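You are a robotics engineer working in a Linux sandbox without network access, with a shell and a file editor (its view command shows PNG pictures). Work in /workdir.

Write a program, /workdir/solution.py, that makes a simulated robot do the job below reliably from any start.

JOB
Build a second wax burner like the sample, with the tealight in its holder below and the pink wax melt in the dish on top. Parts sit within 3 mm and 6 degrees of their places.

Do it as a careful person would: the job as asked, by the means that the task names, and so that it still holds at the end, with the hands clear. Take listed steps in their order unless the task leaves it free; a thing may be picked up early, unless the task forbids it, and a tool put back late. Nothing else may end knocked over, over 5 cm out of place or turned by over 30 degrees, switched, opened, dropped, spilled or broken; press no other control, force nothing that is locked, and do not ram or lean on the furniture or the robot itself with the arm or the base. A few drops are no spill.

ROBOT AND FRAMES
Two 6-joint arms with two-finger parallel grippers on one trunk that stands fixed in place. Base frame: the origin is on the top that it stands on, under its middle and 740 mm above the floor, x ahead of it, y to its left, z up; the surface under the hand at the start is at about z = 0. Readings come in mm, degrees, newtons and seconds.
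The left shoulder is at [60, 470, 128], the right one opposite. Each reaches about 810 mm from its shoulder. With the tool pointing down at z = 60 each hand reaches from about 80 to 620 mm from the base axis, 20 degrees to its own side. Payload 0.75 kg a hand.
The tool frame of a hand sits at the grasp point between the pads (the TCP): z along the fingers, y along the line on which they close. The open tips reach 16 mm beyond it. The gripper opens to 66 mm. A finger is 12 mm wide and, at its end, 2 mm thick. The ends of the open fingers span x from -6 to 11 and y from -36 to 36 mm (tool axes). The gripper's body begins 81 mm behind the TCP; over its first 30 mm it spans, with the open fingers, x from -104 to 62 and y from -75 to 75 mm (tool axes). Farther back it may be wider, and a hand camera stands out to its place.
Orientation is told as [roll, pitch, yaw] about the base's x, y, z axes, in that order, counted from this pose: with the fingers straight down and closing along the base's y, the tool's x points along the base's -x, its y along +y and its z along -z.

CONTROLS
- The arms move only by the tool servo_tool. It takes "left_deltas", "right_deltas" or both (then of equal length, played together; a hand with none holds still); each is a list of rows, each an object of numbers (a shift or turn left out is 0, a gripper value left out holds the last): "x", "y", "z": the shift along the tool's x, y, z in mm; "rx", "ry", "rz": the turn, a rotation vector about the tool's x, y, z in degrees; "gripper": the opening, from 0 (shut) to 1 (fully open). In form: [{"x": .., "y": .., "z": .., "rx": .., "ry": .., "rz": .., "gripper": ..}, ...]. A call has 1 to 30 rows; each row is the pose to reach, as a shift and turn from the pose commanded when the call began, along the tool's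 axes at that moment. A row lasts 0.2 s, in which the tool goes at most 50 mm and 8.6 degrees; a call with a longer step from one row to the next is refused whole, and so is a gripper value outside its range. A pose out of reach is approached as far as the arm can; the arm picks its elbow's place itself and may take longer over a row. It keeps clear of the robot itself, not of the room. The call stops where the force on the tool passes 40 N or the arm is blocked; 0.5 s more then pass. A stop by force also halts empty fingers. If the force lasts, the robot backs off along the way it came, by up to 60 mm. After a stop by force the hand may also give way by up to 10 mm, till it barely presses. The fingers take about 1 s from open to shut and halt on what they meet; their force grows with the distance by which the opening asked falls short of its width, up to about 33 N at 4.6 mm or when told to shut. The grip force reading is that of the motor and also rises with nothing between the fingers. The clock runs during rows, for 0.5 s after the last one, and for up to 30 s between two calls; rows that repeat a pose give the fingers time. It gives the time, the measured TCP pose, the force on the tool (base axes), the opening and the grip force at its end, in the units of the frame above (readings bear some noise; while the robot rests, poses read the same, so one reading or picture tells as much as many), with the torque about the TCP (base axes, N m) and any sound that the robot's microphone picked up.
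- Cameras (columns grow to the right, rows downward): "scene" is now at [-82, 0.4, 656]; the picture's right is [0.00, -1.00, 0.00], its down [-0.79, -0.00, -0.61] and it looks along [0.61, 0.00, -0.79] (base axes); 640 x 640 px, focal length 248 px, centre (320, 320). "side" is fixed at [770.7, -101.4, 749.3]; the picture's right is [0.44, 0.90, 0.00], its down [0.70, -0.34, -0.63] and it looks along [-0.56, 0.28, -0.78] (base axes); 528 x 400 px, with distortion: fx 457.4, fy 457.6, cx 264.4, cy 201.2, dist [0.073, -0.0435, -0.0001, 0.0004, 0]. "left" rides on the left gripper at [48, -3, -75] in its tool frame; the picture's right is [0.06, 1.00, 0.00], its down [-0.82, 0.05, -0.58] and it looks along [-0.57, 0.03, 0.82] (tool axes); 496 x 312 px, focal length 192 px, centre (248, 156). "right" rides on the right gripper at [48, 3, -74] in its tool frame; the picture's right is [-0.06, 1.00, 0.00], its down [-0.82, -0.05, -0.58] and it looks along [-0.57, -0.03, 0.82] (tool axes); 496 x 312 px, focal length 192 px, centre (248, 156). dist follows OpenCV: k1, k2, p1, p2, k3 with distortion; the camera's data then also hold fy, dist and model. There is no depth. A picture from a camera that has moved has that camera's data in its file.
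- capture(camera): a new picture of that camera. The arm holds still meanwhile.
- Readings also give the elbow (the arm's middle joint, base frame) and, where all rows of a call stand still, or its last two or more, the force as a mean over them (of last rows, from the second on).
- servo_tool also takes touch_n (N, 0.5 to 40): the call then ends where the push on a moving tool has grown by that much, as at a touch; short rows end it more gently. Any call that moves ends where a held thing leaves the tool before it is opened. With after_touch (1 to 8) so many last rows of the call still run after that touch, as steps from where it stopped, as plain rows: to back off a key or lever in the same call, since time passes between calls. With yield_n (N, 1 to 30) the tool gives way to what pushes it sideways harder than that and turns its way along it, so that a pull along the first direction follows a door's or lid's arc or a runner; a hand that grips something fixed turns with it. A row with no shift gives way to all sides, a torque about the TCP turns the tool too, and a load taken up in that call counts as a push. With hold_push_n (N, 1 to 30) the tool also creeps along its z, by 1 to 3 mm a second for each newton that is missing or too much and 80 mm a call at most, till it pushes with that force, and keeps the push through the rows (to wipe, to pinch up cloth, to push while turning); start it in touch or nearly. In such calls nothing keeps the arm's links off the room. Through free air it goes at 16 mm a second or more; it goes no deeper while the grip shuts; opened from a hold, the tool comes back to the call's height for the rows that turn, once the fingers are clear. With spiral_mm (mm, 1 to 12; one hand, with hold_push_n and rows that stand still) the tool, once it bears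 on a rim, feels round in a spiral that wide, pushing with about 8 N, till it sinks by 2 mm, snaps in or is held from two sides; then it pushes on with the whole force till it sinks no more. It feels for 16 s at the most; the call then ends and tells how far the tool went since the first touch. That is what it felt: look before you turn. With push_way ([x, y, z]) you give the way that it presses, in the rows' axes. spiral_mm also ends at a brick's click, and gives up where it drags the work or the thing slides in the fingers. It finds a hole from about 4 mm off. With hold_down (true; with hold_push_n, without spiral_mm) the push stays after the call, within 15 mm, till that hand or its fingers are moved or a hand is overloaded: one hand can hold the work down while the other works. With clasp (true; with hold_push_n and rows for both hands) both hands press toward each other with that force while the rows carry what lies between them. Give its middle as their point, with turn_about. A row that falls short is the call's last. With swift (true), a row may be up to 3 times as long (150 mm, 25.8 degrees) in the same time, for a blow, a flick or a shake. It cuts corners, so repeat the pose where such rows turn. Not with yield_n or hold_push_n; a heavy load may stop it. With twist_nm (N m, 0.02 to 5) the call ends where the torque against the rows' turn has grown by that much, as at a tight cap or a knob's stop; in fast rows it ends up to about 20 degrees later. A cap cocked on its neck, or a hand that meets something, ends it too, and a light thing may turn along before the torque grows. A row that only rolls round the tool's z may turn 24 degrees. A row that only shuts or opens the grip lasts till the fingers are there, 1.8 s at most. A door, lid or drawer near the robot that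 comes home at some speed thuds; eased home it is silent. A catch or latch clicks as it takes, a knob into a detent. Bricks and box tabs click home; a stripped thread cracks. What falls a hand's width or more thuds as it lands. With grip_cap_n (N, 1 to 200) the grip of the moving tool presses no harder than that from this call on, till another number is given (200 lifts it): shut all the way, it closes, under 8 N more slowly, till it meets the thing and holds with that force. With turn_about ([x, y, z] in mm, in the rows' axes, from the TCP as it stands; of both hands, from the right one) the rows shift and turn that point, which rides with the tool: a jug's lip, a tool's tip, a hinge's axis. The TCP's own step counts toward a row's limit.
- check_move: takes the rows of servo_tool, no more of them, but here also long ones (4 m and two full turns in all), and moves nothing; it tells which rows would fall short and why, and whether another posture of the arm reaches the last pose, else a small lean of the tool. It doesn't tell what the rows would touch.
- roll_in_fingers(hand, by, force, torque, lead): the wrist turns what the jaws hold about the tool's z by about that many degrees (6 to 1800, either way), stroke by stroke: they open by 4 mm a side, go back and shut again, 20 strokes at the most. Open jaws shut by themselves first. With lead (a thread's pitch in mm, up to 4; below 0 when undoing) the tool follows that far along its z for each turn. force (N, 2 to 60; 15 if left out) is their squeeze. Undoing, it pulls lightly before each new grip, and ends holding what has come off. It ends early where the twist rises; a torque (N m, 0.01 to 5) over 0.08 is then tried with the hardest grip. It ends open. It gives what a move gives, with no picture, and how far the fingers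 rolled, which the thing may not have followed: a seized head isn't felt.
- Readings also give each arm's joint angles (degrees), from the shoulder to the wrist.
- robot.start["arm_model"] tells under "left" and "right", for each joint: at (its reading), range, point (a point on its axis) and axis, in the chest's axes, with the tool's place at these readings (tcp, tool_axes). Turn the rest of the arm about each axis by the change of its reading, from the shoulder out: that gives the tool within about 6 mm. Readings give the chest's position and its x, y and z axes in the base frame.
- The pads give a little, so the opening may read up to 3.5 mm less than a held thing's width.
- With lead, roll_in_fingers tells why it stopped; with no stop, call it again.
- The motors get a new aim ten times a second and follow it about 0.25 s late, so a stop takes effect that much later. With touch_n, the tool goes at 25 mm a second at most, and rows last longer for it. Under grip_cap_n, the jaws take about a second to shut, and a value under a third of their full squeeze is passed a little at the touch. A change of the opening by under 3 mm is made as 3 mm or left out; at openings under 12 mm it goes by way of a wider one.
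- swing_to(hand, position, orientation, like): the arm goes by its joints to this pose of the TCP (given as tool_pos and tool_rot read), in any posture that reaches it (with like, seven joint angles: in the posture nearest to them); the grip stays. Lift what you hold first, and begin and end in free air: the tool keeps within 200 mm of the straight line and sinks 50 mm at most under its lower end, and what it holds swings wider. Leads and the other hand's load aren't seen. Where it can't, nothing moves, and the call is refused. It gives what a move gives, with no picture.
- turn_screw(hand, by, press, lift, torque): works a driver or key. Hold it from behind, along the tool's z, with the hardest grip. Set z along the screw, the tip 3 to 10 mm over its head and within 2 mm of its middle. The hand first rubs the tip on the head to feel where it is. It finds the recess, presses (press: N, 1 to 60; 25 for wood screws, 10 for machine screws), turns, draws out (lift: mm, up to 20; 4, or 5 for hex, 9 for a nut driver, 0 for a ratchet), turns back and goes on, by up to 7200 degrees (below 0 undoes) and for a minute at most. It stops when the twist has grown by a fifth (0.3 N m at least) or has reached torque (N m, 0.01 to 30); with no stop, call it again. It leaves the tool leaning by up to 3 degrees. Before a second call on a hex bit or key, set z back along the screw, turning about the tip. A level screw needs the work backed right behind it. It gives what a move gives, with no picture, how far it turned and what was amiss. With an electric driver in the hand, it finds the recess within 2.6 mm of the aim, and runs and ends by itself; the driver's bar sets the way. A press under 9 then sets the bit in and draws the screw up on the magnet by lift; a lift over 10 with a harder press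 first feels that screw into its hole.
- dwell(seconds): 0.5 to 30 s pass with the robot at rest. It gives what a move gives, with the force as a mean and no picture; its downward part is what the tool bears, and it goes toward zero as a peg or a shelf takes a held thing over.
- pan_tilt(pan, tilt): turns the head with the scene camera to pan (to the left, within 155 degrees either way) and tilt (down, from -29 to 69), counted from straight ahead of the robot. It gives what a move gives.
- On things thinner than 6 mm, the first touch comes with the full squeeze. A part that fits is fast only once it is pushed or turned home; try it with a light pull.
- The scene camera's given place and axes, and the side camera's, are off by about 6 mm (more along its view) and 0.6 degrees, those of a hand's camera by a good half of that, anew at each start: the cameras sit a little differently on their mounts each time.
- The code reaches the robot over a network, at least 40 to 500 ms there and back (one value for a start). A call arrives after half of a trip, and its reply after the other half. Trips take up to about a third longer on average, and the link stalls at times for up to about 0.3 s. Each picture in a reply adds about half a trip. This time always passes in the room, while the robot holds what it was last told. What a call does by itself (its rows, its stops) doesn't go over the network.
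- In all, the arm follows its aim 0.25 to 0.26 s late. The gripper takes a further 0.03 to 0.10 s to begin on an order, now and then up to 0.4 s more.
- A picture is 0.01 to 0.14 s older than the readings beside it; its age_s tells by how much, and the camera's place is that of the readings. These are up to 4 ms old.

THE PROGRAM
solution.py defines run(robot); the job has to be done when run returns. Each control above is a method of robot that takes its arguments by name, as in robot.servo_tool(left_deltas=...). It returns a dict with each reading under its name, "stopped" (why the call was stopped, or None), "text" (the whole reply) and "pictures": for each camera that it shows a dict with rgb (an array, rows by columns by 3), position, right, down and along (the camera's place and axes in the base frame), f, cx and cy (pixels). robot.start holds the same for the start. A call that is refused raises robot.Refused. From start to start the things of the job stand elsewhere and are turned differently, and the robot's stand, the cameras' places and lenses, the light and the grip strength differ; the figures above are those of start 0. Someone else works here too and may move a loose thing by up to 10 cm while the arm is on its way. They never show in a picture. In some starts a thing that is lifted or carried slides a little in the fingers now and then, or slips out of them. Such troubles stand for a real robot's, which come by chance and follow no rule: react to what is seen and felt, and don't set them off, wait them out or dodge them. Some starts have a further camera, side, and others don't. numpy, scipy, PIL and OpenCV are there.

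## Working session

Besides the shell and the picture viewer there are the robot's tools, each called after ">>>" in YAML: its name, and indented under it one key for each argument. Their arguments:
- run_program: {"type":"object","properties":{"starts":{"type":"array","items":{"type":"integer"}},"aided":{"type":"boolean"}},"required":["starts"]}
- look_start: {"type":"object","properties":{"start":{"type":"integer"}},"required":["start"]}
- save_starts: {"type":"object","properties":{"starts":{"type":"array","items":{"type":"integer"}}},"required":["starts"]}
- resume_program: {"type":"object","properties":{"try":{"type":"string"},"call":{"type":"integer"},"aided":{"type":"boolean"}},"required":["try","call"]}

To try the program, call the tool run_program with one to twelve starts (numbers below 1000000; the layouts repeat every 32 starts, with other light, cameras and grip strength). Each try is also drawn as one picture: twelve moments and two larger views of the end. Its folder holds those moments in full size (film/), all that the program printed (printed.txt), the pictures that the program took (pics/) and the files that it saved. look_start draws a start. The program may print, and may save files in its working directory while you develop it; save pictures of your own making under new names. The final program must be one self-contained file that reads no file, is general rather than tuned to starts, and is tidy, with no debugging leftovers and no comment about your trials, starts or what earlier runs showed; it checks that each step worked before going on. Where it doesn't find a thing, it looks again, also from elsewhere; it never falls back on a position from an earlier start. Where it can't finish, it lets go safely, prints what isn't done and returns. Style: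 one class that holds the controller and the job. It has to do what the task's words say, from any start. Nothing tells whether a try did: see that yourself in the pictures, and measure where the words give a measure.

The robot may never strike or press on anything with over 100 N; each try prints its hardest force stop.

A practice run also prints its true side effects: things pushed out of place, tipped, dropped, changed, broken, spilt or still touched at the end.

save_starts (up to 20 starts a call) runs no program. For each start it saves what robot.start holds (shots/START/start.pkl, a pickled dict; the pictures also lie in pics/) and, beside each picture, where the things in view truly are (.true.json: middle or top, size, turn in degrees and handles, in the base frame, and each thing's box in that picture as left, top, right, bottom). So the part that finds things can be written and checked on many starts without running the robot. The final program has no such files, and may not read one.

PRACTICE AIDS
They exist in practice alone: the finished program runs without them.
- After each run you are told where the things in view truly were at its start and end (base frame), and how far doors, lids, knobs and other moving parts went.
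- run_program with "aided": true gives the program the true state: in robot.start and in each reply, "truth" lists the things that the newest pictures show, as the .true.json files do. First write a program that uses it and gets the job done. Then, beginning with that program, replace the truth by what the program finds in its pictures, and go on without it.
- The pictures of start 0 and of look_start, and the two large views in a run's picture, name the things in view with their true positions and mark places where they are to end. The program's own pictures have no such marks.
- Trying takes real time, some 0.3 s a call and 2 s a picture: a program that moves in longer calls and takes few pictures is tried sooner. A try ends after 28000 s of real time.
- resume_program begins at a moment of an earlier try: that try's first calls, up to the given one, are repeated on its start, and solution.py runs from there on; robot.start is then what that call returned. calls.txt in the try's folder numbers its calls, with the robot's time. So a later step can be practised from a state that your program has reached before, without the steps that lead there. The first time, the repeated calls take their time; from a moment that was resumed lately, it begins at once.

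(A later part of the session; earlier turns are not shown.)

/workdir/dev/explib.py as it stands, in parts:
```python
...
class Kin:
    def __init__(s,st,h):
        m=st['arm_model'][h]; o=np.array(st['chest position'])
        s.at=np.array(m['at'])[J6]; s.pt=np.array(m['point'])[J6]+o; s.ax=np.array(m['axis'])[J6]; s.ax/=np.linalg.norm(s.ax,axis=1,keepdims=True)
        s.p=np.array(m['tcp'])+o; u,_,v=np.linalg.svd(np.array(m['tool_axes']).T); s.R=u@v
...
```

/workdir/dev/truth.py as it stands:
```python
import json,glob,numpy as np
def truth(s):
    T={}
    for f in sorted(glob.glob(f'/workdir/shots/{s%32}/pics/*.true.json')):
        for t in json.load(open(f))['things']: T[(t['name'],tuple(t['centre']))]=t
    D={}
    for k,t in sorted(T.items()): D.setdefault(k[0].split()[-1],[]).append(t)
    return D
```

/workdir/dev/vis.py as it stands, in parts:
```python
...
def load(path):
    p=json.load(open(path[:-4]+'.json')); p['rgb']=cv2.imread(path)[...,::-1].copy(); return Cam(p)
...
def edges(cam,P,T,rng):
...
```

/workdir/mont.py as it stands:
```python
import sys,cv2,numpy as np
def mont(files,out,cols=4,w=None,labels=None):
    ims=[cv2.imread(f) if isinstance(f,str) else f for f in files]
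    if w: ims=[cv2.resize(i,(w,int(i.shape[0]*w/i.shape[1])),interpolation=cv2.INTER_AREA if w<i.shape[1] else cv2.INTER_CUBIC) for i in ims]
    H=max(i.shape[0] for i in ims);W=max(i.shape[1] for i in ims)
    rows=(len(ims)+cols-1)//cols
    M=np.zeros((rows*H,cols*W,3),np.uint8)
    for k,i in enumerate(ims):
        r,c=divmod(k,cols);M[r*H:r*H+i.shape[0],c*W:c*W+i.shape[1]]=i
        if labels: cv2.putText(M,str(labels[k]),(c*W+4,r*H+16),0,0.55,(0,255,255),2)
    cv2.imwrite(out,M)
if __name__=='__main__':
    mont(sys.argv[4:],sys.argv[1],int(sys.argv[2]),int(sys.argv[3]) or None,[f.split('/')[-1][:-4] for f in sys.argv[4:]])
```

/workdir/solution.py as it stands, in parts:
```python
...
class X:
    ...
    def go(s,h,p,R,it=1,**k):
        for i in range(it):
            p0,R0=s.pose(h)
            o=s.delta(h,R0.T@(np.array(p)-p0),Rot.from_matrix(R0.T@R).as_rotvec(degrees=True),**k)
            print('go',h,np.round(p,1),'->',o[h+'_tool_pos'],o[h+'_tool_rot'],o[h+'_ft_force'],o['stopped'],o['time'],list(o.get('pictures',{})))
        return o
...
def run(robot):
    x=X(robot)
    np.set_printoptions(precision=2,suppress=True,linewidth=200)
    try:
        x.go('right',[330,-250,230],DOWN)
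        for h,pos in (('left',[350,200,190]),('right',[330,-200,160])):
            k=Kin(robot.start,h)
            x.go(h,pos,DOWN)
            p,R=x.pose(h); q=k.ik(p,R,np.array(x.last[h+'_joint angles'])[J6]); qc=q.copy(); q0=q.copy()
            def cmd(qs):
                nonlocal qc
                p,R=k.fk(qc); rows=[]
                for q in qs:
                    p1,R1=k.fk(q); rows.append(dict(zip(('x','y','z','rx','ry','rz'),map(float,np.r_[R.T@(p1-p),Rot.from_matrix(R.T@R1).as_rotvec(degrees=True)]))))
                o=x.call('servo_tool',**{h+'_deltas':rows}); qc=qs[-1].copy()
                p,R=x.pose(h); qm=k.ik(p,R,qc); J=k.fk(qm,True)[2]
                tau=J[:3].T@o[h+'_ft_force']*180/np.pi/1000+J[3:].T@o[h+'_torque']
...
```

View /workdir/pics/z.png

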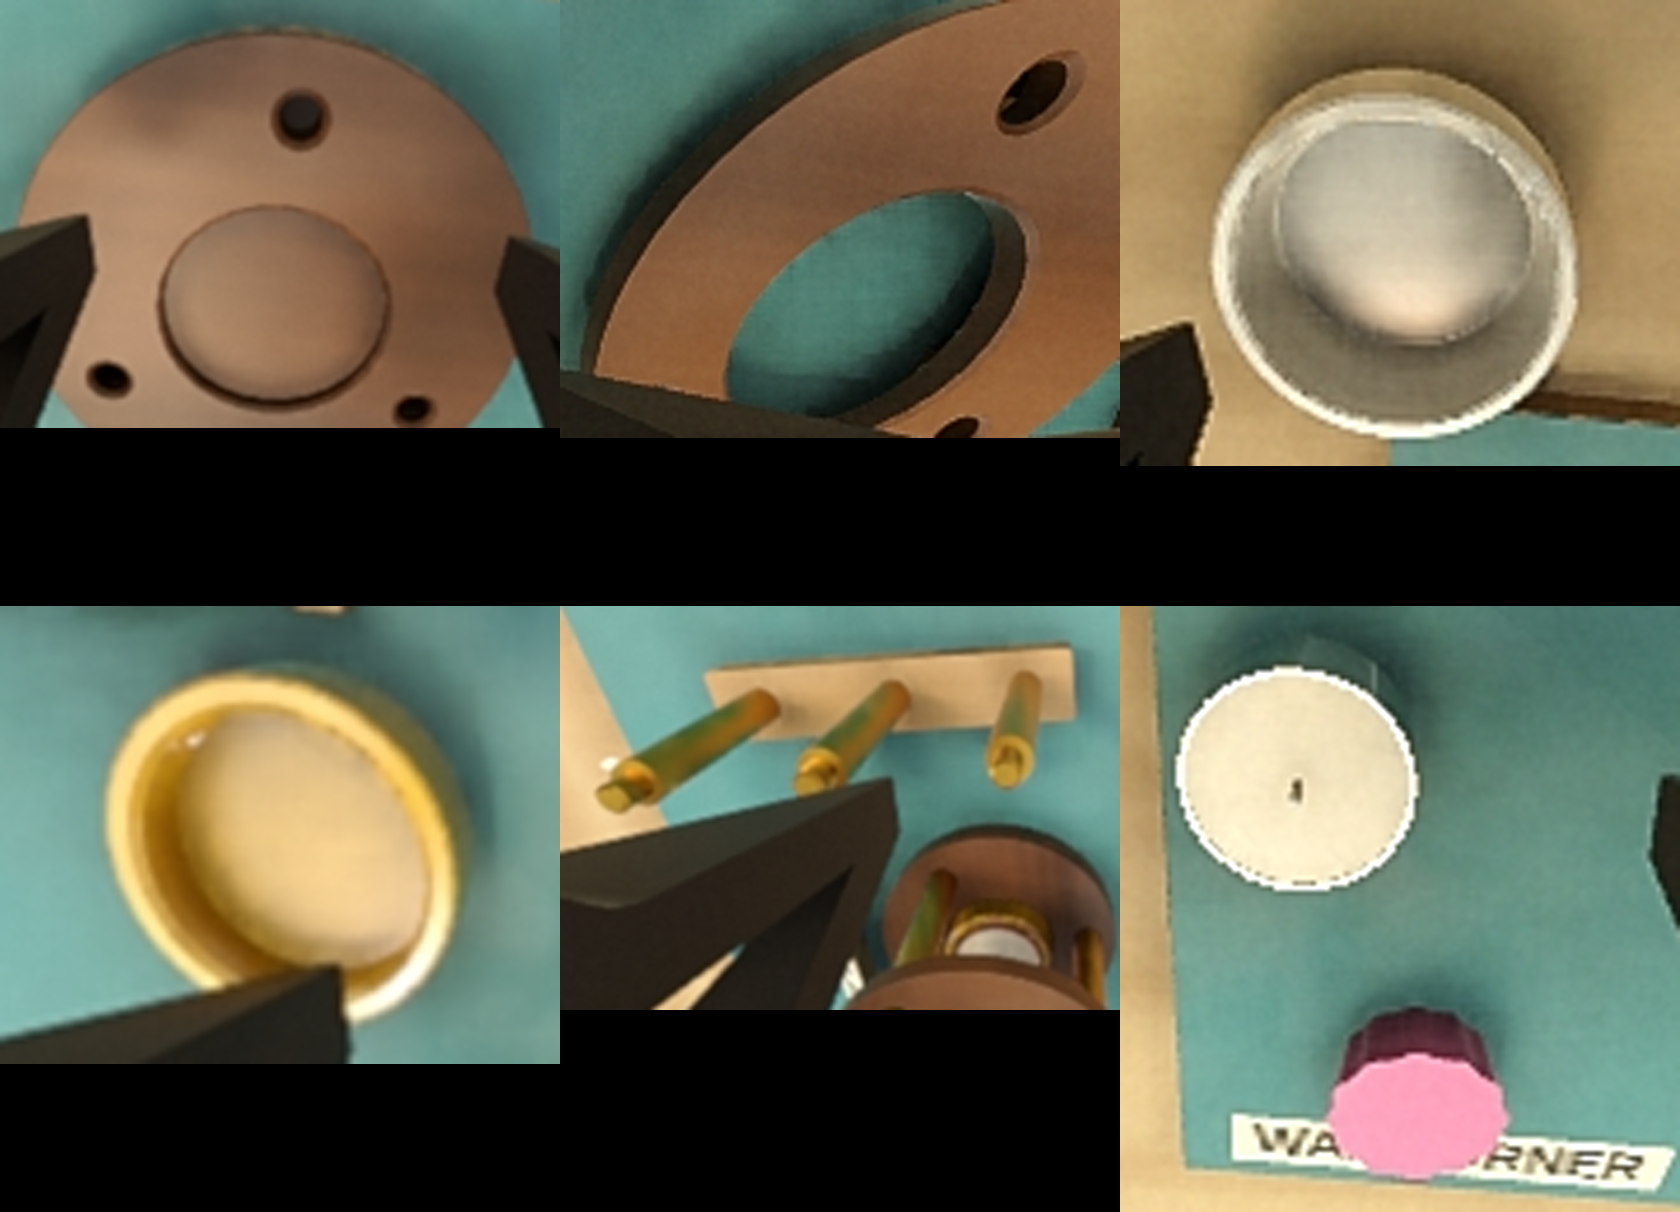

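```bash
mkdir -p /workdir/src; cd /workdir; cat > src/a_shapes.py <<'E'
"""Builds a wax burner like the sample on the kit board.

The head camera finds the board and the loose parts. The hand cameras fit the edges of
known shapes, which tells where the hand truly is, where each part lies and how it sits
in the fingers. Poses are 4 x 4 matrices in the board's frame (origin on the table under
its middle, x toward the sample, z up). Units are mm, degrees and newtons.
"""
from copy import copy
from itertools import product
from types import SimpleNamespace as Record

import cv2
import numpy as np
from scipy.spatial.transform import Rotation

UP = np.array([0.0, 0, 1])
DOWN = np.diag([-1.0, 1, -1, 1])


# ---------------------------------------------------------------- poses

def frame(shift=(0, 0, 0), turn=(0, 0, 0)):
    pose = np.eye(4)
    pose[:3, :3] = cv2.Rodrigues(np.radians(np.array(turn, float)))[0]
    pose[:3, 3] = shift
    return pose


def inverse(pose):
    return np.linalg.inv(pose)


def carry(pose, points):
    return np.asarray(points) @ pose[:3, :3].T + pose[:3, 3]


def nudge(pose, step):
    """The pose shifted by step[:3] and turned about its own origin by step[3:]."""
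    moved = frame(turn=step[3:]) @ pose
    moved[:3, 3] = pose[:3, 3] + step[:3]
    return moved


def raised(pose, height):
    return frame(UP * height) @ pose


def gap(start, end):
    """The step that nudges start onto end."""
    turn = Rotation.from_matrix(end[:3, :3] @ start[:3, :3].T).as_rotvec(degrees=True)
    return np.r_[end[:3, 3] - start[:3, 3], turn]


def length(vectors):
    return np.linalg.norm(vectors, axis=-1)


def unit(vectors):
    return vectors / np.maximum(length(vectors), 1e-9)[..., None]


def angle_between(a, b):
    return np.degrees(np.arccos(np.clip(unit(a) @ unit(b), -1, 1)))


def aligned(pose, axis):
    """The pose turned the shortest way so that its z lies along axis."""
    turn = unit(np.cross(pose[:3, 2], axis)) * angle_between(pose[:3, 2], axis)
    return nudge(pose, np.r_[0, 0, 0, turn])


def spokes(count):
    angles = (np.arange(count) + 0.5) * 2 * np.pi / count
    return np.c_[np.cos(angles), np.sin(angles), np.zeros(count)]


def ramp(value, zero, one):
    return np.clip((value - zero) / (one - zero), 0, 1)


# ---------------------------------------------------------------- shapes

# A cue is a mix of red, green and blue that is higher on a surface than beside it.
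TEAL, WOOD, BRASS, GOLD = (-1, 0.5, 0.5), (1, -0.2, -0.2), (0.4, 0.4, -1), (1, 0.7, -0.7)
WHITE, PINK, BRIGHT, DARK = (0.2, 0.5, 1), (1, -1, 0.6), (1, 1, 1), (-1, -1, -1)


def edge_rows(points, along, outward, cue, facing=-1):
    """Edge samples: point, direction, way off the surface, cue, least turn to the eye."""
    rows = np.zeros((len(points), 13))
    rows[:, :3], rows[:, 3:6], rows[:, 6:9] = points, along, outward
    rows[:, 9:12], rows[:, 12] = unit(np.array(cue, float)), facing
    return rows


def hoop(radius, height, cue, count, outward=1, facing=-1, centre=(0, 0)):
    radial = spokes(count)
    points = radial * radius + [*centre, height]
    return edge_rows(points, np.cross(UP, radial), radial * outward, cue, facing)


def stroke(start, end, outward, cue, count):
    start, end = np.array(start, float), np.array(end, float)
    points = start + np.outer((np.arange(count) + 0.5) / count, end - start)
    return edge_rows(points, unit(end - start), outward, cue)


def rectangle(half_x, half_y, height, cue, spacing):
    rows = []
    for side in (-1, 1):
        x, y = side * half_x, side * half_y
        rows.append(stroke((-half_x, y, height), (half_x, y, height), (0, side, 0), cue,
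                           int(2 * half_x / spacing)))
        rows.append(stroke((x, -half_y, height), (x, half_y, height), (side, 0, 0), cue,
                           int(2 * half_y / spacing)))
    return np.vstack(rows)


def shape(edges=(), tubes=(), flanks=(), **more):
    """Tubes (inner and outer radius, bottom, top) give the solid; flanks are cylinders
    (radius, bottom, top, cue) whose outline shows."""
    return Record(edges=np.vstack([np.zeros((0, 13)), *edges]), tubes=tubes, flanks=flanks,
                  radius=max((tube[1] for tube in tubes), default=0),
                  height=max((tube[3] for tube in tubes), default=0), **more)


def holes(height):
    return [hoop(4.4, height - 1.1, BRIGHT, 14, -1, centre=hole) for hole in HOLES]


BOARD_HALF, BOARD_TOP = np.array([300.0, 105]), 9.0
BASE_AT, RING_AT, SAMPLE_AT = (0, 38, 9), (-142, 35, 18), (228, 40, 9)
RACK_AT, RACK_HALF = (112, 15, 27), (13, 67)
LEGS_AT = [(112, y, 14) for y in (-35, 15, 65)]
HOLES = [(42 * np.cos(a), 42 * np.sin(a)) for a in np.radians([90, 210, 330])]

BOARD = shape([rectangle(*BOARD_HALF, BOARD_TOP, TEAL, 5)])
RACK = shape([rectangle(*RACK_HALF, 0, BRIGHT, 6)])
BASE = shape(
    [hoop(56, 18, WOOD, 100), hoop(25.3, 17.3, BRIGHT, 40, -1), *holes(18)],
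    [(0, 56, 0, 14), (24.6, 56, 14, 18)], tint='wood', face=(8, 52))
RING = shape(
    [hoop(55, 10, WOOD, 100), hoop(26.4, 9, WOOD, 50, -1), *holes(10)],
    [(26.3, 55, 0, 10)], tint='wood', face=(30, 52))
LEG = shape(
    [hoop(6.5, 13, BRASS, 20, facing=0.1), hoop(6.5, 91, BRASS, 20), hoop(3.9, 103, GOLD, 14)],
    [(0, 4, 0, 13), (0, 6.5, 13, 91), (0, 4, 91, 103)],
    [(6.5, 13, 91, BRASS), (3.9, 91, 103, BRASS)])
HOLDER = shape(
    [hoop(24, 18, GOLD, 60), hoop(20.3, 18, GOLD, 40, -1, 0.1), hoop(24, 0, BRASS, 40, facing=0.25)],
    [(0, 24, 0, 4), (20, 24, 4, 18)], tint='gold', face=(0, 23))
TEALIGHT = shape([hoop(19, 17, WHITE, 60)], [(0, 19, 0, 17)], tint='white', face=(0, 17))
DISH = shape(
    [hoop(29, 26, WHITE, 70), hoop(25.7, 26, WHITE, 50, -1)],
    [(0, 25.5, 0, 4), (22, 25.5, 4, 10), (25, 29, 10, 26)], tint='white', face=(0, 28))
MELT = shape(
    [hoop(19, 18, PINK, 60), hoop(19, 0, PINK, 40, facing=0.25)],
    [(0, 19.5, 0, 18)], tint='pink', face=(0, 17))

# One finger's outline in the tool frame, y counted outward from its pad: the far and
# near corners of the tip, two points up the outer side, and one up the inner side.
FINGER = np.array([(-1.1, 0, 16.1), (8.7, 0.36, 17), (14.7, 14.7, -14), (15.5, 24, -24),
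                   (-32.6, 8.7, -70)])


def finger_outline(width, side):
    return (FINGER + [0, width / 2, 0]) * [1, side, 1]


def fingers(width):
    rows = []
    for side in (-1, 1):
        far, near, outer, _, inner = finger_outline(width, side)
        rows += [stroke(far, near, (0, -side, 1), DARK, 7)[1:-1],
                 stroke(near, outer, (1, 0, 1), DARK, 24)[2:],
                 stroke(far, inner, (0, -side, 0), DARK, 36)[2:25]]
    return shape(rows)


def thing(name, form, pose, spread=None):
    """Something in the scene. Spread is the doubt about its pose (None: it is fixed).
    While it is held, its pose is counted from the tool."""
    return Record(name=name, shape=form, pose=pose, spread=spread, held=False, match=0.0, seen=0)


def outline(form, eye):
    """A shape's edge samples as seen from eye, which is given in the shape's own frame."""
    rows = [form.edges]
    distance = max(length(eye[:2]), 1e-6)
    bearing = np.arctan2(eye[1], eye[0])
    for (radius, bottom, top, cue), side in product(form.flanks, (-1, 1)):
        if distance > 2 * radius:
            angle = bearing + side * np.arccos(radius / distance)
            outward = np.array([np.cos(angle), np.sin(angle), 0])
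            rows.append(stroke(outward * radius + UP * bottom, outward * radius + UP * top,
                               outward, cue, int((top - bottom) / 3)))
    return np.vstack(rows)


def hidden(form, pose, points, eye, margin):
    """Which of the points the shape, grown by margin, hides from eye."""
    start, eye = carry(inverse(pose), points), carry(inverse(pose), eye)
    way = unit(eye - start)
    far = length(eye - start)
    climb = np.where(np.abs(way[:, 2]) < 1e-6, 1e-6, way[:, 2])
    nearest = -(start[:, :2] * way[:, :2]).sum(1) / np.maximum((way[:, :2] ** 2).sum(1), 1e-9)
    covered = np.zeros(len(points), bool)
    for inner, outer, bottom, top in form.tubes:
        ends = np.sort((np.array([[bottom], [top]]) - start[:, 2]) / climb, 0)
        enter, leave = np.maximum(ends[0], 3.0), np.minimum(ends[1], far)
        spots = np.stack([enter, leave, np.clip(nearest, enter, leave)])
        radii = length(start[:, :2] + spots[..., None] * way[:, :2])
        covered |= (enter < leave) & (radii[2] < outer + margin) & (radii.max(0) > inner - margin)
    return covered


def board_edge(point):
    """How far a point lies outside the board (below 0: inside), and the way outward."""
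    beyond = np.abs(point[:2]) - BOARD_HALF
    way = np.maximum(beyond, 0) if beyond.max() > 0 else np.eye(2)[beyond.argmax()]
    return beyond @ unit(way), np.r_[unit(way) * np.sign(point[:2]), 0]


E
cat > src/b_vision.py <<'E'
# ---------------------------------------------------------------- pictures

def camera_pose(picture):
    pose = frame(picture['position'])
    axes = np.array([picture['right'], picture['down'], picture['along']]).T
    pose[:3, :3] = Rotation.from_matrix(axes).as_matrix()
    return pose


def make_view(picture, tool, mount, doubt, width=None):
    """A picture with the pose of what carries the camera and the covariance of that pose.
    For a hand's camera, width is the opening, and the fingers are masked."""
    rgb = np.array(picture['rgb'], np.float32)
    view = Record(rgb=rgb, f=picture['f'], centre=np.array([picture['cx'], picture['cy']]) - 0.5,
                  tool=tool, mount=mount, doubt=doubt, width=width, tints=None,
                  masked=np.ones(rgb.shape[:2], np.uint8))
    view.masked[3:-3, 3:-3] = 0
    for side in (-1, 1) if width is not None else ():
        corners = finger_outline(width, side)
        corners = np.vstack([corners[:4], corners[3:] + [0, 120 * side, 0], corners[4:]])
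        polygon = [project(view, carry(tool, corners))[0].round().astype(np.int32)]
        cv2.fillPoly(view.masked, polygon, 2)
        cv2.polylines(view.masked, polygon, True, 2, 5)
    return view


def eye_of(view):
    return (view.tool @ view.mount)[:3, 3]


def pose_in(view, body):
    return view.tool @ body.pose if body.held else body.pose


def project(view, points):
    """Pixels of the points, and the points in the camera's frame."""
    local = carry(inverse(view.tool @ view.mount), points)
    return local[..., :2] / np.maximum(local[..., 2:], 5) * view.f + view.centre, local


def sample(image, pixels, outside=0, method=cv2.INTER_LINEAR):
    grid = np.clip(pixels, -99, 9999).astype(np.float32).reshape(len(pixels), -1, 2)
    values = cv2.remap(image, grid, None, method, borderValue=outside)
    return values.reshape(pixels.shape[:-1] + image.shape[2:])


def in_sight(view, points):
    """Whether the points lie in the picture and not behind a finger."""
    pixels, local = project(view, points)
    masked = sample(view.masked, pixels, 1, cv2.INTER_NEAREST)
    clear = masked == 0
    if view.width is not None:
        held = carry(inverse(view.tool), points)
        clear |= (masked == 2) & (np.abs(held[..., 1]) < view.width / 2 + 2) & (held[..., 2] < 10)
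    return clear & (local[..., 2] > 20)


def tints(view):
    """For each colour, how well each pixel fits it, judged against the table's hue."""
    if view.tints is None:
        smooth = cv2.GaussianBlur(view.rgb, (0, 0), 0.6)
        logs = np.log(smooth + 10)
        red, blue, light = logs[..., 0] - logs[..., 1], logs[..., 2] - logs[..., 1], smooth.max(2)
        table = (np.abs(red - 0.17) < 0.13) & (np.abs(blue + 0.33) < 0.2) & (light > 130)
        if table.sum() > 2000:
            red, blue = red + 0.17 - np.median(red[table]), blue - 0.3 - np.median(blue[table])
        view.tints = {
            'teal': ramp(red, -0.1, -0.22) * ramp(light, 30, 60),
            'pink': ramp(red, 0.12, 0.25) * ramp(blue, -0.03, 0.08) * ramp(light, 60, 110),
            'gold': ramp(blue, -0.36, -0.55) * ramp(red, 0.5, 0.4) * ramp(light, 70, 110),
            'wood': ramp(red, 0.2, 0.29) * ramp(blue, 0.05, -0.03) * ramp(blue, -0.6, -0.45),
            'white': (ramp(blue, -0.25, -0.15) * ramp(red, -0.17, -0.08) * ramp(red, 0.24, 0.16)
                      * ramp(light, 70, 110))}
    return view.tints


def visible_edges(view, bodies, screens):
    """The bodies' edge samples that neither they nor the screens hide, and whose each is."""
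    eye = eye_of(view)
    rows, owners = [], []
    for index, body in enumerate(bodies):
        pose = pose_in(view, body)
        own = outline(body.shape, carry(inverse(pose), eye))
        own[:, :9] = (own[:, :9].reshape(-1, 3) @ pose[:3, :3].T).reshape(-1, 9)
        own[:, :3] += pose[:3, 3]
        rows.append(own)
        owners += [index] * len(own)
    rows, owners = np.vstack(rows), np.array(owners)
    keep = in_sight(view, rows[:, :3])
    keep &= (rows[:, 6:9] * unit(eye - rows[:, :3])).sum(1) > rows[:, 12]
    rows, owners = rows[keep], owners[keep]
    for index, body in enumerate([*bodies, *screens]):
        margin = np.where(owners == index, -0.4, 1.2)
        keep = ~hidden(body.shape, pose_in(view, body), rows[:, :3], eye, margin)
        rows, owners = rows[keep], owners[keep]
    return rows, owners


def edge_motion(view, bodies, rows, owners):
    """Pixels and normals of edge samples, and how far each moves along its normal as
    the camera (first six columns) and the bodies (six each) are nudged."""
    points = rows[:, :3]
    pixels, local = project(view, points)
    along = unit(project(view, points + 0.1 * rows[:, 3:6])[0] - pixels)
    normals = along[:, ::-1] * [1, -1]
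    outward = project(view, points + 0.1 * rows[:, 6:9])[0] - pixels
    normals *= np.sign((normals * outward).sum(1))[:, None]
    pull = np.c_[normals, -(normals * local[:, :2]).sum(1) / local[:, 2]] * view.f / local[:, 2:]
    pull = pull @ (view.tool @ view.mount)[:3, :3].T
    motion = np.zeros((len(rows), 6 + 6 * len(bodies)))
    for index, body in enumerate(bodies):
        own = owners == index
        twist = np.radians(np.cross(points[own] - pose_in(view, body)[:3, 3], pull[own]))
        axes = view.tool[:3, :3] if body.held else np.eye(3)
        motion[own, 6 * index + 6:6 * index + 12] = np.c_[pull[own] @ axes, twist @ axes]
        if not body.held:
            twist = np.radians(np.cross(points[own] - view.tool[:3, 3], pull[own]))
            motion[own, :6] = -np.c_[pull[own], twist]
    return pixels, normals, motion


def edge_candidates(view, pixels, normals, cues, reach):
    """Offsets and strengths of the steps in colour across each edge sample."""
    offsets = np.arange(-reach - 1.25, reach + 1.3, 0.5)
    lines = pixels[:, None] + normals[:, None] * offsets[:, None]
    profile = (sample(view.rgb, lines, method=cv2.INTER_CUBIC) * cues[:, None]).sum(2)
    slope = profile[:, :-3] - profile[:, 3:]
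    before, peak, after = slope[:, :-2], slope[:, 1:-1], slope[:, 2:]
    between = 0.25 * (before - after) / np.minimum(before - 2 * peak + after, -1e-3)
    strength = np.maximum(peak - 4, 0) / (np.abs(peak) + 20) * (peak >= before) * (peak > after)
    masked = sample(view.masked, lines, 1, cv2.INTER_NEAREST)[:, 2:-3]
    strength *= (masked == 0) | (masked == masked[:, masked.shape[1] // 2, None])
    return offsets[2:-3] + 0.25 + np.clip(between, -0.25, 0.25), strength


def fit(view, bodies, screens=(), breadth=0.8):
    """Moves copies of the view and the bodies, within their doubt, till the bodies' edges
    lie on the picture's. Each body gets the count of its visible samples (seen) and the
    share of them that met an edge (match)."""
    start, starts = view.tool, [body.pose for body in bodies]
    view, bodies = copy(view), [copy(body) for body in bodies]
    spreads = [np.zeros(6)] + [np.zeros(6) if b.spread is None else b.spread for b in bodies]
    prior = np.diag(np.concatenate(spreads) ** 2 + 1e-6)
    prior[:6, :6] += view.doubt
    stiffness = np.linalg.inv(prior)
    state, information = np.zeros(len(prior)), stiffness
    for stage in breadth * np.array([1, 0.4, 0.16, 0.06, 0.02]):
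        rows, owners = visible_edges(view, bodies, screens)
        met = np.zeros(len(rows), bool)
        if not len(rows):
            break
        pixels, normals, motion = edge_motion(view, bodies, rows, owners)
        blur = np.minimum(stage * np.sqrt(((motion @ prior) * motion).sum(1)), 14)
        offsets, strength = edge_candidates(view, pixels, normals, rows[:, 9:12],
                                            np.ceil(2.5 * blur.max() + 2))
        step = np.zeros(len(state))
        for share in (1, 0.8, 0.63, 0.5):
            variance = (share * blur) ** 2 + 0.7
            apart = offsets - (motion @ step)[:, None]
            votes = strength * np.exp(-apart ** 2 / (2 * variance[:, None]))
            total = votes.sum(1) + 1e-9
            weighted = motion.T * total / (total + 0.08) / variance
            information = weighted @ motion + stiffness
            step = np.linalg.solve(
                information, weighted @ ((votes * offsets).sum(1) / total) - stiffness @ state)
        met = (strength * (np.abs(apart) < 1.1)).max(1) > 0.1
        state += step
        view.tool = nudge(start, state[:6])
        for body, pose, own in zip(bodies, starts, state[6:].reshape(-1, 6)):
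            body.pose = nudge(pose, own)
    view.doubt = np.linalg.inv(information)[:6, :6]
    view.hits, view.samples = met.sum(), len(met)
    for index, body in enumerate(bodies):
        body.seen = (owners == index).sum()
        body.match = met[owners == index].sum() / max(body.seen, 1)
    return view, bodies


def ground_grid(corner, size, cell, height):
    x, y = np.meshgrid(*(c + np.arange(0, s, cell) for c, s in zip(corner, size)), indexing='ij')
    return np.stack([x, y, np.full_like(x, height)], -1)


def board_guesses(view):
    """Poses of the board that would explain the large teal patches of a view."""
    cell = 3.0
    grid = ground_grid((-300, -800), (1200, 1600), cell, BOARD_TOP)
    teal = (sample(tints(view)['teal'], project(view, grid)[0]) > 0.5) & in_sight(view, grid)
    teal = cv2.morphologyEx(teal.astype(np.uint8), cv2.MORPH_OPEN, np.ones((3, 3)))
    count, labels = cv2.connectedComponents(cv2.dilate(teal, np.ones((9, 9))))
    for label in range(1, count):
        points = grid[(labels == label) & (teal > 0)][:, :2].astype(np.float32)
        if len(points) * cell ** 2 > 20000:
            centre, size, yaw = cv2.minAreaRect(points)
            yaw += 90 * (size[1] > size[0])
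            spare = (2 * BOARD_HALF[0] - max(size)) / 2
            for flip, shift in product((0, 180), (0, spare, -spare) if abs(spare) > 10 else (0,)):
                yield frame((*centre, 0), (0, 0, yaw + flip)) @ frame((shift, 0, 0))


def blobs(view, form, count):
    """Points where a patch of the shape's colour and size shows, the likeliest first."""
    cell = 2.0
    grid = ground_grid((-560, -360), (1060, 720), cell, form.height + BOARD_TOP / 2)
    shown = in_sight(view, grid).astype(np.float32)
    colour = sample(tints(view)[form.tint], project(view, grid)[0]) * shown
    span = np.arange(-(form.radius + 12) // cell, (form.radius + 12) // cell + 1) * cell
    span -= span.mean()
    radius = np.hypot(span[:, None], span)

    def mean_over(inner, outer):
        kernel = ((radius >= inner) & (radius <= outer)).astype(np.float32)
        area = np.maximum(cv2.filter2D(shown, -1, kernel), 0.7 * kernel.sum())
        return cv2.filter2D(colour, -1, kernel) / area

    response = (mean_over(*form.face) + mean_over(0.75 * form.radius, form.radius)
                - 1.2 * mean_over(form.radius + 4, form.radius + 11))
    for _ in range(count):
        best = np.unravel_index(response.argmax(), response.shape)
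        if response[best] < 0.25:
            return
        yield grid[best]
        response[length(grid - grid[best]) < form.radius] = 0


def colour_share(view, body, screens):
    """How much of a body's top, as far as it is in sight, has the body's colour."""
    form, pose = body.shape, pose_in(view, body)
    rings = [spokes(16) * radius for radius in np.linspace(*form.face, 5)[1:]]
    points = carry(pose, np.vstack(rings) + UP * form.height)
    shown = in_sight(view, points)
    for screen in screens:
        shown &= ~hidden(screen.shape, pose_in(view, screen), points, eye_of(view), 1)
    colour = sample(tints(view)[form.tint], project(view, points)[0])
    return (colour * shown).sum() / max(shown.sum(), 20)


E
cat > dev/show.py <<'E'
def overlay(view, bodies, screens=(), sc=2):
    im=cv2.resize(np.clip(view.rgb,0,255).astype(np.uint8)[...,::-1],None,fx=sc,fy=sc,interpolation=cv2.INTER_CUBIC)
    rows,owners=visible_edges(view,bodies,screens)
    if len(rows):
        px,n,_=edge_motion(view,bodies,rows,owners); off,st=edge_candidates(view,px,n,rows[:,9:12],3)
        met=(st*(np.abs(off)<1.1)).max(1)>0.1
        for u,m in zip(px,met):
            x,y=np.round((u+0.5)*sc-0.5).astype(int); im[max(y-(sc>2),0):y+1,max(x-(sc>2),0):x+1]=(0,255,0) if m else (0,0,255)
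            if sc<=2: im[y,min(x+1,im.shape[1]-1)]=(0,255,0) if m else (0,0,255)
    return im
E
cat > dev/v1.py <<'E'
import sys,pickle,time; sys.path[:0]=['.','dev']
exec(open('src/a_shapes.py').read()+open('src/b_vision.py').read()+open('dev/show.py').read())
from mont import mont
np.set_printoptions(precision=2,suppress=True,linewidth=200)
def read(o,h):
    T=frame(o[h+'_tool_pos']); T[:3,:3]=Rotation.from_euler('xyz',o[h+'_tool_rot'],degrees=True).as_matrix(); return T@DOWN
def calib(p,T,w):
    mount=inverse(T)@camera_pose(p)
    best=None
    v=make_view(p,mount,np.eye(4),np.diag(np.square([3,2,4,.3,.3,.3])))
    v,(b,)=fit(v,[thing('f',fingers(w),np.eye(4))])
    return v,b,gap(mount,v.tool)
if __name__=='__main__':
    ims=[]
    for s in range(32):
        st=pickle.load(open(f'shots/{s}/start.pkl','rb'))
        for h in ('left','right'):
            v,b,g=calib(st['pictures'][h],read(st,h),st[h+'_width'])
            print(s,h,g,round(b.match,2),end=' | ' if h=='left' else '\n')
            if b.match<.9: ims.append(overlay(v,[b]))
    if ims: mont(ims[:6],'pics/z.png',2)
E
python3 dev/v1.py
```

```text
0 left [-1.15 -1.47 -2.95 -0.34 -0.09  0.24] 0.99 | 0 right [-0.7   0.79 -5.83  0.12  0.    0.28] 0.99
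1 left [ 1.42 -0.03  0.5  -0.35 -0.13  0.13] 1.0 | 1 right [-3.78 -1.64 -3.65  0.25  0.15  0.01] 1.0
2 left [ 5.32 -1.75 -2.54 -0.08  0.25  0.03] 1.0 | 2 right [-0.21 -0.46 -9.04  0.15  0.04  0.3 ] 1.0
3 left [-2.4  -1.88  1.85  0.12  0.01 -0.38] 1.0 | 3 right [ 5.24  0.13 -6.04  0.4  -0.04  0.12] 1.0
4 left [ 1.05  2.48  4.18 -0.43 -0.36  0.07] 0.97 | 4 right [-3.42  0.18  5.29  0.12 -0.33  0.24] 1.0
5 left [ 2.21  1.63 -0.71  0.13  0.16 -1.41] 0.79 | 5 right [ 0.77 -1.23  0.9   0.26 -0.11 -0.18] 0.95
6 left [-1.31 -1.49  8.29  0.12 -0.13  0.76] 0.73 | 6 right [-3.7   0.99 -0.05  0.19 -0.    0.41] 0.95
7 left [-2.49 -1.57  9.21 -0.44  0.18 -1.83] 0.95 | 7 right [ 0.86 -0.42 -0.37 -0.09 -0.02  0.31] 1.0
8 left [-1.19 -4.33 -0.93 -0.28 -0.02 -0.52] 0.94 | 8 right [ 5.05  1.22 -5.38  0.   -0.1   0.35] 1.0
9 left [-2.88  1.34 -6.78  0.12  0.31 -0.9 ] 0.72 | 9 right [ 3.04 -1.43 -4.84 -0.05 -0.12  0.18] 1.0
10 left [-1.71 -0.24 -3.05  0.    0.    0.79] 0.82 | 10 right [-2.    0.4   5.89 -0.16  0.3   0.11] 0.97
11 left [ 2.52 -0.83  2.55 -0.09 -0.25  0.98] 0.91 | 11 right [-2.58  0.61  1.18  0.18  0.15  0.12] 1.0
12 left [ 0.98 -0.85  6.05 -0.15  0.09  0.02] 0.99 | 12 right [-1.35 -0.11  5.03 -0.13  0.08  0.26] 0.99
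13 left [-1.3  -0.26 -4.73  0.02 -0.03 -0.32] 1.0 | 13 right [-0.79  0.12  3.13  0.03  0.02  0.32] 0.97
14 left [-1.23  1.5  -2.9  -0.04  0.05 -0.21] 0.91 | 14 right [-0.27  0.41  4.49  0.    0.11 -1.09] 0.94
15 left [-1.05  2.7   4.12 -0.06 -0.14  0.02] 0.91 | 15 right [-1.38  1.08  1.53  0.07  0.04  0.18] 0.95
16 left [ 4.47 -0.04 -5.49 -0.01 -0.17 -0.33] 1.0 | 16 right [ 2.67  1.24  1.35  0.16 -0.07 -0.14] 1.0
17 left [ 5.63 -1.76 -2.34 -0.03  0.17  0.14] 0.98 | 17 right [-2.59  0.56 -3.52 -0.2   0.34  0.79] 0.73
18 left [-4.51 -0.99  7.62 -0.05 -0.22 -0.38] 0.92 | 18 right [ 3.59  1.04  3.76 -0.03 -0.2   0.35] 1.0
19 left [ 3.65 -0.16  1.23 -0.2  -0.15  0.2 ] 1.0 | 19 right [ 5.38 -0.38 -4.02  0.02  0.09  0.37] 1.0
20 left [-1.02  1.4   1.32 -0.07  0.09  1.63] 0.75 | 20 right [-1.51  2.6   4.02  0.1  -0.13  0.01] 0.99
21 left [-3.51  0.93 -1.52 -0.06 -0.08 -0.45] 0.77 | 21 right [ 3.55  0.59 -3.96  0.01 -0.33  0.43] 1.0
22 left [ 3.83  0.97 -2.52  0.08 -0.29 -0.05] 1.0 | 22 right [ 3.81  1.19 -1.51  0.22  0.22  0.2 ] 1.0
23 left [-3.57 -2.96  0.74 -0.03  0.12 -0.05] 0.95 | 23 right [ 0.38  0.56 -2.73  0.08 -0.06  0.09] 1.0
24 left [-1.35 -1.89  2.79 -0.11  0.04 -0.29] 1.0 | 24 right [-0.69 -1.41 -3.65  0.32 -0.2  -0.07] 0.98
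25 left [ 0.97  0.18  1.71 -0.54 -0.03 -0.05] 1.0 | 25 right [-4.49  1.06  0.67  0.18  0.17 -0.1 ] 0.99
26 left [ 0.48 -1.86 -0.93 -0.31  0.    0.15] 0.94 | 26 right [ 0.83 -0.88  0.81  0.02 -0.36  0.03] 1.0
27 left [-1.62 -1.62 -2.71 -0.01  0.16 -0.03] 1.0 | 27 right [-4.97  0.02 -1.13  0.09  0.07  0.34] 0.79
28 left [-2.39 -0.79 -1.08 -0.33  0.16 -0.13] 1.0 | 28 right [-0.21  3.16 -1.98 -0.19 -0.05  0.4 ] 0.99
29 left [ 0.33  0.77  3.77 -0.32 -0.1  -0.1 ] 0.93 | 29 right [-0.04 -0.85  2.57  0.09 -0.    0.2 ] 0.99
30 left [-0.66 -0.41 -0.3   0.07 -0.12 -0.17] 1.0 | 30 right [ 0.86 -1.52  2.48  0.28 -0.08  0.22] 1.0
31 left [-2.42  0.48  1.34  0.04 -0.12 -0.4 ] 1.0 | 31 right [-2.76  2.66  1.    0.01  0.28  0.34] 0.98
```

```bash
cd /workdir; cat > src/c_arm.py <<'E'
# ---------------------------------------------------------------- arms

JOINTS = [0, 1, 3, 4, 5, 6]
OPEN = 66.0
PAD = np.array([3.5, 0, 12])
EASY_POSTURE = np.array([0.0, 20, 90, 0, 70, 0])
JOINT_SLACK = np.array([0.33, 0.55, 0.4, 0.15, 0.15, 0.33])
# An arm's readings are off by a turn about each joint's axis, a shift in the room and
# a shift that rides with the tool.
ERROR_SPREAD = np.array([1, 1, 1, 3, 4, 4, 10, 10, 7, 1.5, 1.5, 1.5])


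def make_arm(name, start):
    model = start['arm_model'][name]
    root, home = frame(start['chest position']), frame(model['tcp'])
    root[:3, :3] = Rotation.from_matrix(np.transpose(start['chest axes'])).as_matrix()
    home[:3, :3] = Rotation.from_matrix(np.transpose(model['tool_axes'])).as_matrix()
    zero, axes, pivots, limits = (np.array(model[key], float)[JOINTS]
                                  for key in ('at', 'axis', 'point', 'range'))
    limits += [2, -2]
    limits[2, 0] = 16
    return Record(name=name, root=root, home=home, zero=zero, axes=unit(axes), pivots=pivots,
                  limits=limits, joints=zero, order=zero, heading=np.zeros(6), width=OPEN,
                  slack=np.c_[np.zeros(6), JOINT_SLACK],
                  slack_doubt=np.array([np.diag([0.5, 0.3 * s]) ** 2 for s in JOINT_SLACK]),
                  error=np.zeros(12), error_doubt=np.diag(ERROR_SPREAD ** 2), seen_at=zero,
                  mount=None, load=None, parked=False)


def chain(arm, joints):
    """The tool's pose as the motors would read it, and its Jacobian."""
    pose, axes, pivots = arm.root, np.zeros((6, 3)), np.zeros((6, 3))
    for index, (axis, pivot) in enumerate(zip(arm.axes, arm.pivots)):
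        axes[index], pivots[index] = pose[:3, :3] @ axis, carry(pose, pivot)
        link = frame(turn=axis * (joints[index] - arm.zero[index]))
        link[:3, 3] = pivot - link[:3, :3] @ pivot
        pose = pose @ link
    pose = pose @ arm.home
    return pose, np.c_[np.radians(np.cross(axes, pose[:3, 3] - pivots)), axes].T


def error_map(pose, jacobian):
    return np.block([[np.zeros((3, 6)), np.eye(3), pose[:3, :3]],
                     [jacobian[3:], np.zeros((3, 6))]])


def tool_at(arm, joints=None):
    """Where the tool truly is, by all that the pictures have told."""
    pose, jacobian = chain(arm, arm.joints if joints is None else joints)
    return nudge(pose, error_map(pose, jacobian) @ arm.error)


def shoulder_of(arm):
    return carry(arm.root, arm.pivots[1])


def solve(arm, target, seed=None, as_read=False):
    """The joint angles that bring the tool to target, or None."""
    wrist = carry(target, arm.pivots[4] @ inverse(arm.home)[:3, :3].T + inverse(arm.home)[:3, 3])
    out = (wrist - shoulder_of(arm)) @ arm.root[:3, :3]
    if length(out) > length(arm.pivots[[2, 4]] - arm.pivots[[1, 2]]).sum() + 25:
        return None
    if seed is None:
        seed = EASY_POSTURE - np.eye(6)[0] * np.degrees(np.arctan2(out[1], out[0]))
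        pose = chain(arm, seed)[0]
        roll = gap(pose, aligned(target, pose[:3, 2]))[3:] @ pose[:3, 2]
        seed[5] = roll * np.sign(arm.axes[5] @ arm.home[:3, 2])
    joints = np.array(seed)
    for _ in range(16):
        pose, jacobian = chain(arm, joints)
        miss = gap(pose if as_read else nudge(pose, error_map(pose, jacobian) @ arm.error), target)
        if np.abs(miss).max() < 0.01:
            return joints
        step = np.linalg.lstsq(jacobian, miss, rcond=1e-4)[0]
        joints = joints + step * min(1, 25 / np.abs(step).max())
        if not as_read:
            joints = np.clip(joints, *arm.limits.T)
    return None


def strain(arm, joints):
    """A cost that grows toward a stretched elbow and a wrist bent or rolled far."""
    if joints is None or joints[2] < 30 or joints[4] > arm.limits[4, 1] - 4 or abs(joints[5]) > 160:
        return np.inf
    return (0.7 * max(55 - joints[2], 0) + max(joints[4] - 112, 0) + 0.5 * max(30 - joints[4], 0)
            + 0.08 * abs(joints[5]) + 0.1 * abs(joints[3]))


def backed(tool, distance):
    return tool @ frame((0, 0, -distance))


def hand_clearance(tool, width, cloud):
    """Least distance from the hand to a cloud of points."""
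    x, y, z = carry(inverse(tool), cloud[length(cloud - carry(tool, (0, 0, -60))) < 190]).T
    y, up = np.abs(y), 16 - z
    out = y - width / 2
    solids = [(-up, -out, 0.89 * (out - 2.5 - 0.5 * up), x - 10 - 0.2 * up,
               0.93 * (-4 - 0.38 * up - x), out - 42),
              (45 - up, -out, out - 42, x - 22, -30 - x),
              (97 - up, np.abs(x) - 35, y - 76),
              (97 - up, x, -105 - x, y - 26),
              (79 - up, 30 - x, x - 64, y - 17),
              (127 - up, -110 - x, x - 70, y - 80)]
    return min(np.max(sides, 0).min(initial=99) for sides in solids)


def hand_corners(tool, width):
    half = width / 2 + 2
    corners = [(-2, half, 16), (9, half, 17), (22, half + 40, -29), (-30, half + 40, -29),
               (64, 17, -63), (70, 80, -111), (35, 76, -81), (-35, 76, -81), (-105, 26, -81)]
    return carry(tool, np.vstack([corners, np.multiply(corners, [1, -1, 1])]))


def ground_under(points, margin=0):
    return BOARD_TOP * (np.abs(points[..., :2]) < BOARD_HALF + margin).all(-1)


def skin(tubes, spacing=6):
    """Points on the walls and tops of tubes."""
    points = [np.zeros((0, 3))]
    for inner, outer, bottom, top in tubes:
        hoops = [(outer, z) for z in np.arange(top, bottom, -spacing)]
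        hoops += [(radius, top) for radius in np.arange(inner, outer, 1.5 * spacing)]
        points += [spokes(int(6.3 * r / spacing) + 1) * r + UP * z for r, z in hoops]
    return np.vstack(points)


def slab(low, high, height):
    return ground_grid(low, np.subtract(high, low) + 0.1, 6.0, float(height)).reshape(-1, 3)


# What stands on the board besides the parts: the rack, the ring's rails and the sign.
FURNITURE = np.vstack([slab((100, -52), (124, 82), 27), slab((183, -52), (273, -33), 29),
                       slab((-182, -20), (-176, 90), 18), slab((-108, -20), (-102, 90), 18),
                       BOARD.edges[:, :3]])
HEAD_POST = skin([(0, 50, 0, 45), (0, 24, 45, 420)], 10)
ARM_FOOT = skin([(0, 115, 0, 25), (0, 65, 25, 170)], 10)


E
cat > src/d_job.py <<'E'
# ---------------------------------------------------------------- the job

AT_REST = np.array([0.8, 0.8, 0.2, 0.15, 0.15, 0.6])
ROUGH = np.array([5, 5, 1, 0.3, 0.3, 3])
LEANING = np.array([2, 2, 1.5, 3, 3, 0.1])
UPRIGHT = np.array([0.5, 0.5, 0.3, 0.7, 0.7, 0.1])
LET_GO = np.array([2, 2, 2, 3, 3, 2])
IN_HAND = np.array([1.5, 1, 1.5, 1.5, 3, 1])


class BurnerBuilder:
    """Controls both arms and builds the burner part by part."""

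    def __init__(self, robot):
        self.robot = robot
        self.arms = [make_arm(name, robot.start) for name in ('left', 'right')]
        self.room = np.eye(4)
        self.take_readings(robot.start)
        self.base = thing('base', BASE, frame(BASE_AT), AT_REST)
        self.fixed = [thing('board', BOARD, frame()), thing('rack', RACK, frame(RACK_AT))]
        sample = [(BASE, (0, 0, 0)), (RING, (0, 0, 96)), (DISH, (0, 0, 96)), (MELT, (0, 0, 100))]
        sample += [(HOLDER, (0, 0, 14)), (TEALIGHT, (0, 0, 18))]
        sample += [(LEG, (*hole, 5)) for hole in HOLES]
        self.sample = [thing('sample', form, frame(np.add(SAMPLE_AT, at))) for form, at in sample]

        holder = self.part('holder', HOLDER, self.base, (0, 0, 14), depth=4, pad=11.5, span=48)
        tealight = self.part('tealight', TEALIGHT, holder, (0, 0, 4), depth=14, pad=13.5, span=38,
                             squeeze=10, fall=6)
        legs = [self.part(f'leg {index + 1}', LEG, self.base, (*hole, 5), depth=13, pad=62, span=13,
                          pose=frame(at), spread=UPRIGHT)
                for index, (hole, at) in enumerate(zip(HOLES, LEGS_AT[::-1]))]
        ring = self.part('ring', RING, self.base, (0, 0, 96), depth=12, pad=2, span=28.7,
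                         pose=frame(RING_AT))
        dish = self.part('dish', DISH, ring, (0, 0, 0), depth=10, pad=17.5, span=58)
        melt = self.part('melt', MELT, dish, (0, 0, 4), depth=22, pad=14.5, span=38,
                         squeeze=6, fall=9)
        self.parts = [holder, tealight, *legs, ring, dish, melt]

    @staticmethod
    def part(name, form, host, seat, depth, pad, span, squeeze=200, fall=0, pose=None,
             spread=AT_REST):
        """A part that goes depth deep into its seat on host. The pads take it at height pad,
        where it is span wide, with squeeze; fall is the last bit, where they have no room."""
        part = thing(name, form, pose, spread)
        vars(part).update(host=host, seat=frame(seat), depth=depth, pad=pad, span=span,
                          squeeze=squeeze, fall=fall, sighted=pose is not None, done=False)
        return part

    # ------------------------------------------------------------ moving

    def take_readings(self, reply):
        for arm in self.arms:
            pose = frame(reply[arm.name + '_tool_pos'])
            angles = reply[arm.name + '_tool_rot']
            pose[:3, :3] = Rotation.from_euler('xyz', angles, degrees=True).as_matrix()
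            coarse = np.array(reply[arm.name + '_joint angles'])[JOINTS]
            fine = solve(arm, self.room @ pose @ DOWN, coarse, as_read=True)
            arm.joints = coarse if fine is None or np.abs(fine - coarse).max() > 2 else fine
            arm.width = reply[arm.name + '_width']

    def send(self, arm, orders, width=None, **options):
        """Plays joint orders as tool rows. Returns why the robot stopped early, or None."""
        for first in range(0, len(orders), 30):
            origin = inverse(chain(arm, arm.order)[0])
            rows = []
            for order in orders[first:first + 30]:
                step = gap(np.eye(4), origin @ chain(arm, order)[0])
                rows.append(dict(zip(('x', 'y', 'z', 'rx', 'ry', 'rz'), step.tolist())))
                if width is not None:
                    rows[-1]['gripper'] = float(np.clip(width / OPEN, 0, 1))
            reply = self.robot.servo_tool(**{arm.name + '_deltas': rows}, **options)
            self.take_readings(reply)
            arm.order = order
            if reply['stopped']:
                arm.order = arm.joints + arm.slack[:, 0]
                arm.slack_doubt[:, 0, 0] += 1
                return reply['stopped']
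        return None

    def follow(self, arm, path, width=None, free=True):
        """Moves through joint angles, ordering each joint beyond its aim by the lag that
        friction gives it. From a move through free air that lag is learned anew."""
        start, last, order = arm.joints, arm.joints, arm.order
        moved, orders = np.zeros(6, bool), []
        for joints in path:
            moving = np.abs(joints - last) > 0.035
            arm.heading = np.where(moving, np.sign(joints - last), arm.heading)
            last, moved = np.where(moving, joints, last), moved | moving
            aim = np.where(moved, joints + arm.slack[:, 0] + arm.slack[:, 1] * arm.heading, order)
            stride = gap(chain(arm, order)[0], chain(arm, aim)[0])
            pieces = int(max(length(stride[:3]) / 46, length(stride[3:]) / 8)) + 1
            orders += list(np.linspace(order, aim, pieces + 1)[1:])
            order = aim
        arm.parked = False
        stopped = self.send(arm, orders + [order] * 2, width)
        if stopped:
            raise RuntimeError(f'the {arm.name} arm was stopped: {stopped}')
        for index in np.flatnonzero(moved & free):
            doubt, probe = arm.slack_doubt[index], np.array([1, arm.heading[index]])
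            doubt[0, 0] += 0.03 ** 2 + (0.004 * np.abs(arm.joints - start).sum()) ** 2
            gain = doubt @ probe / (probe @ doubt @ probe + 0.1 ** 2)
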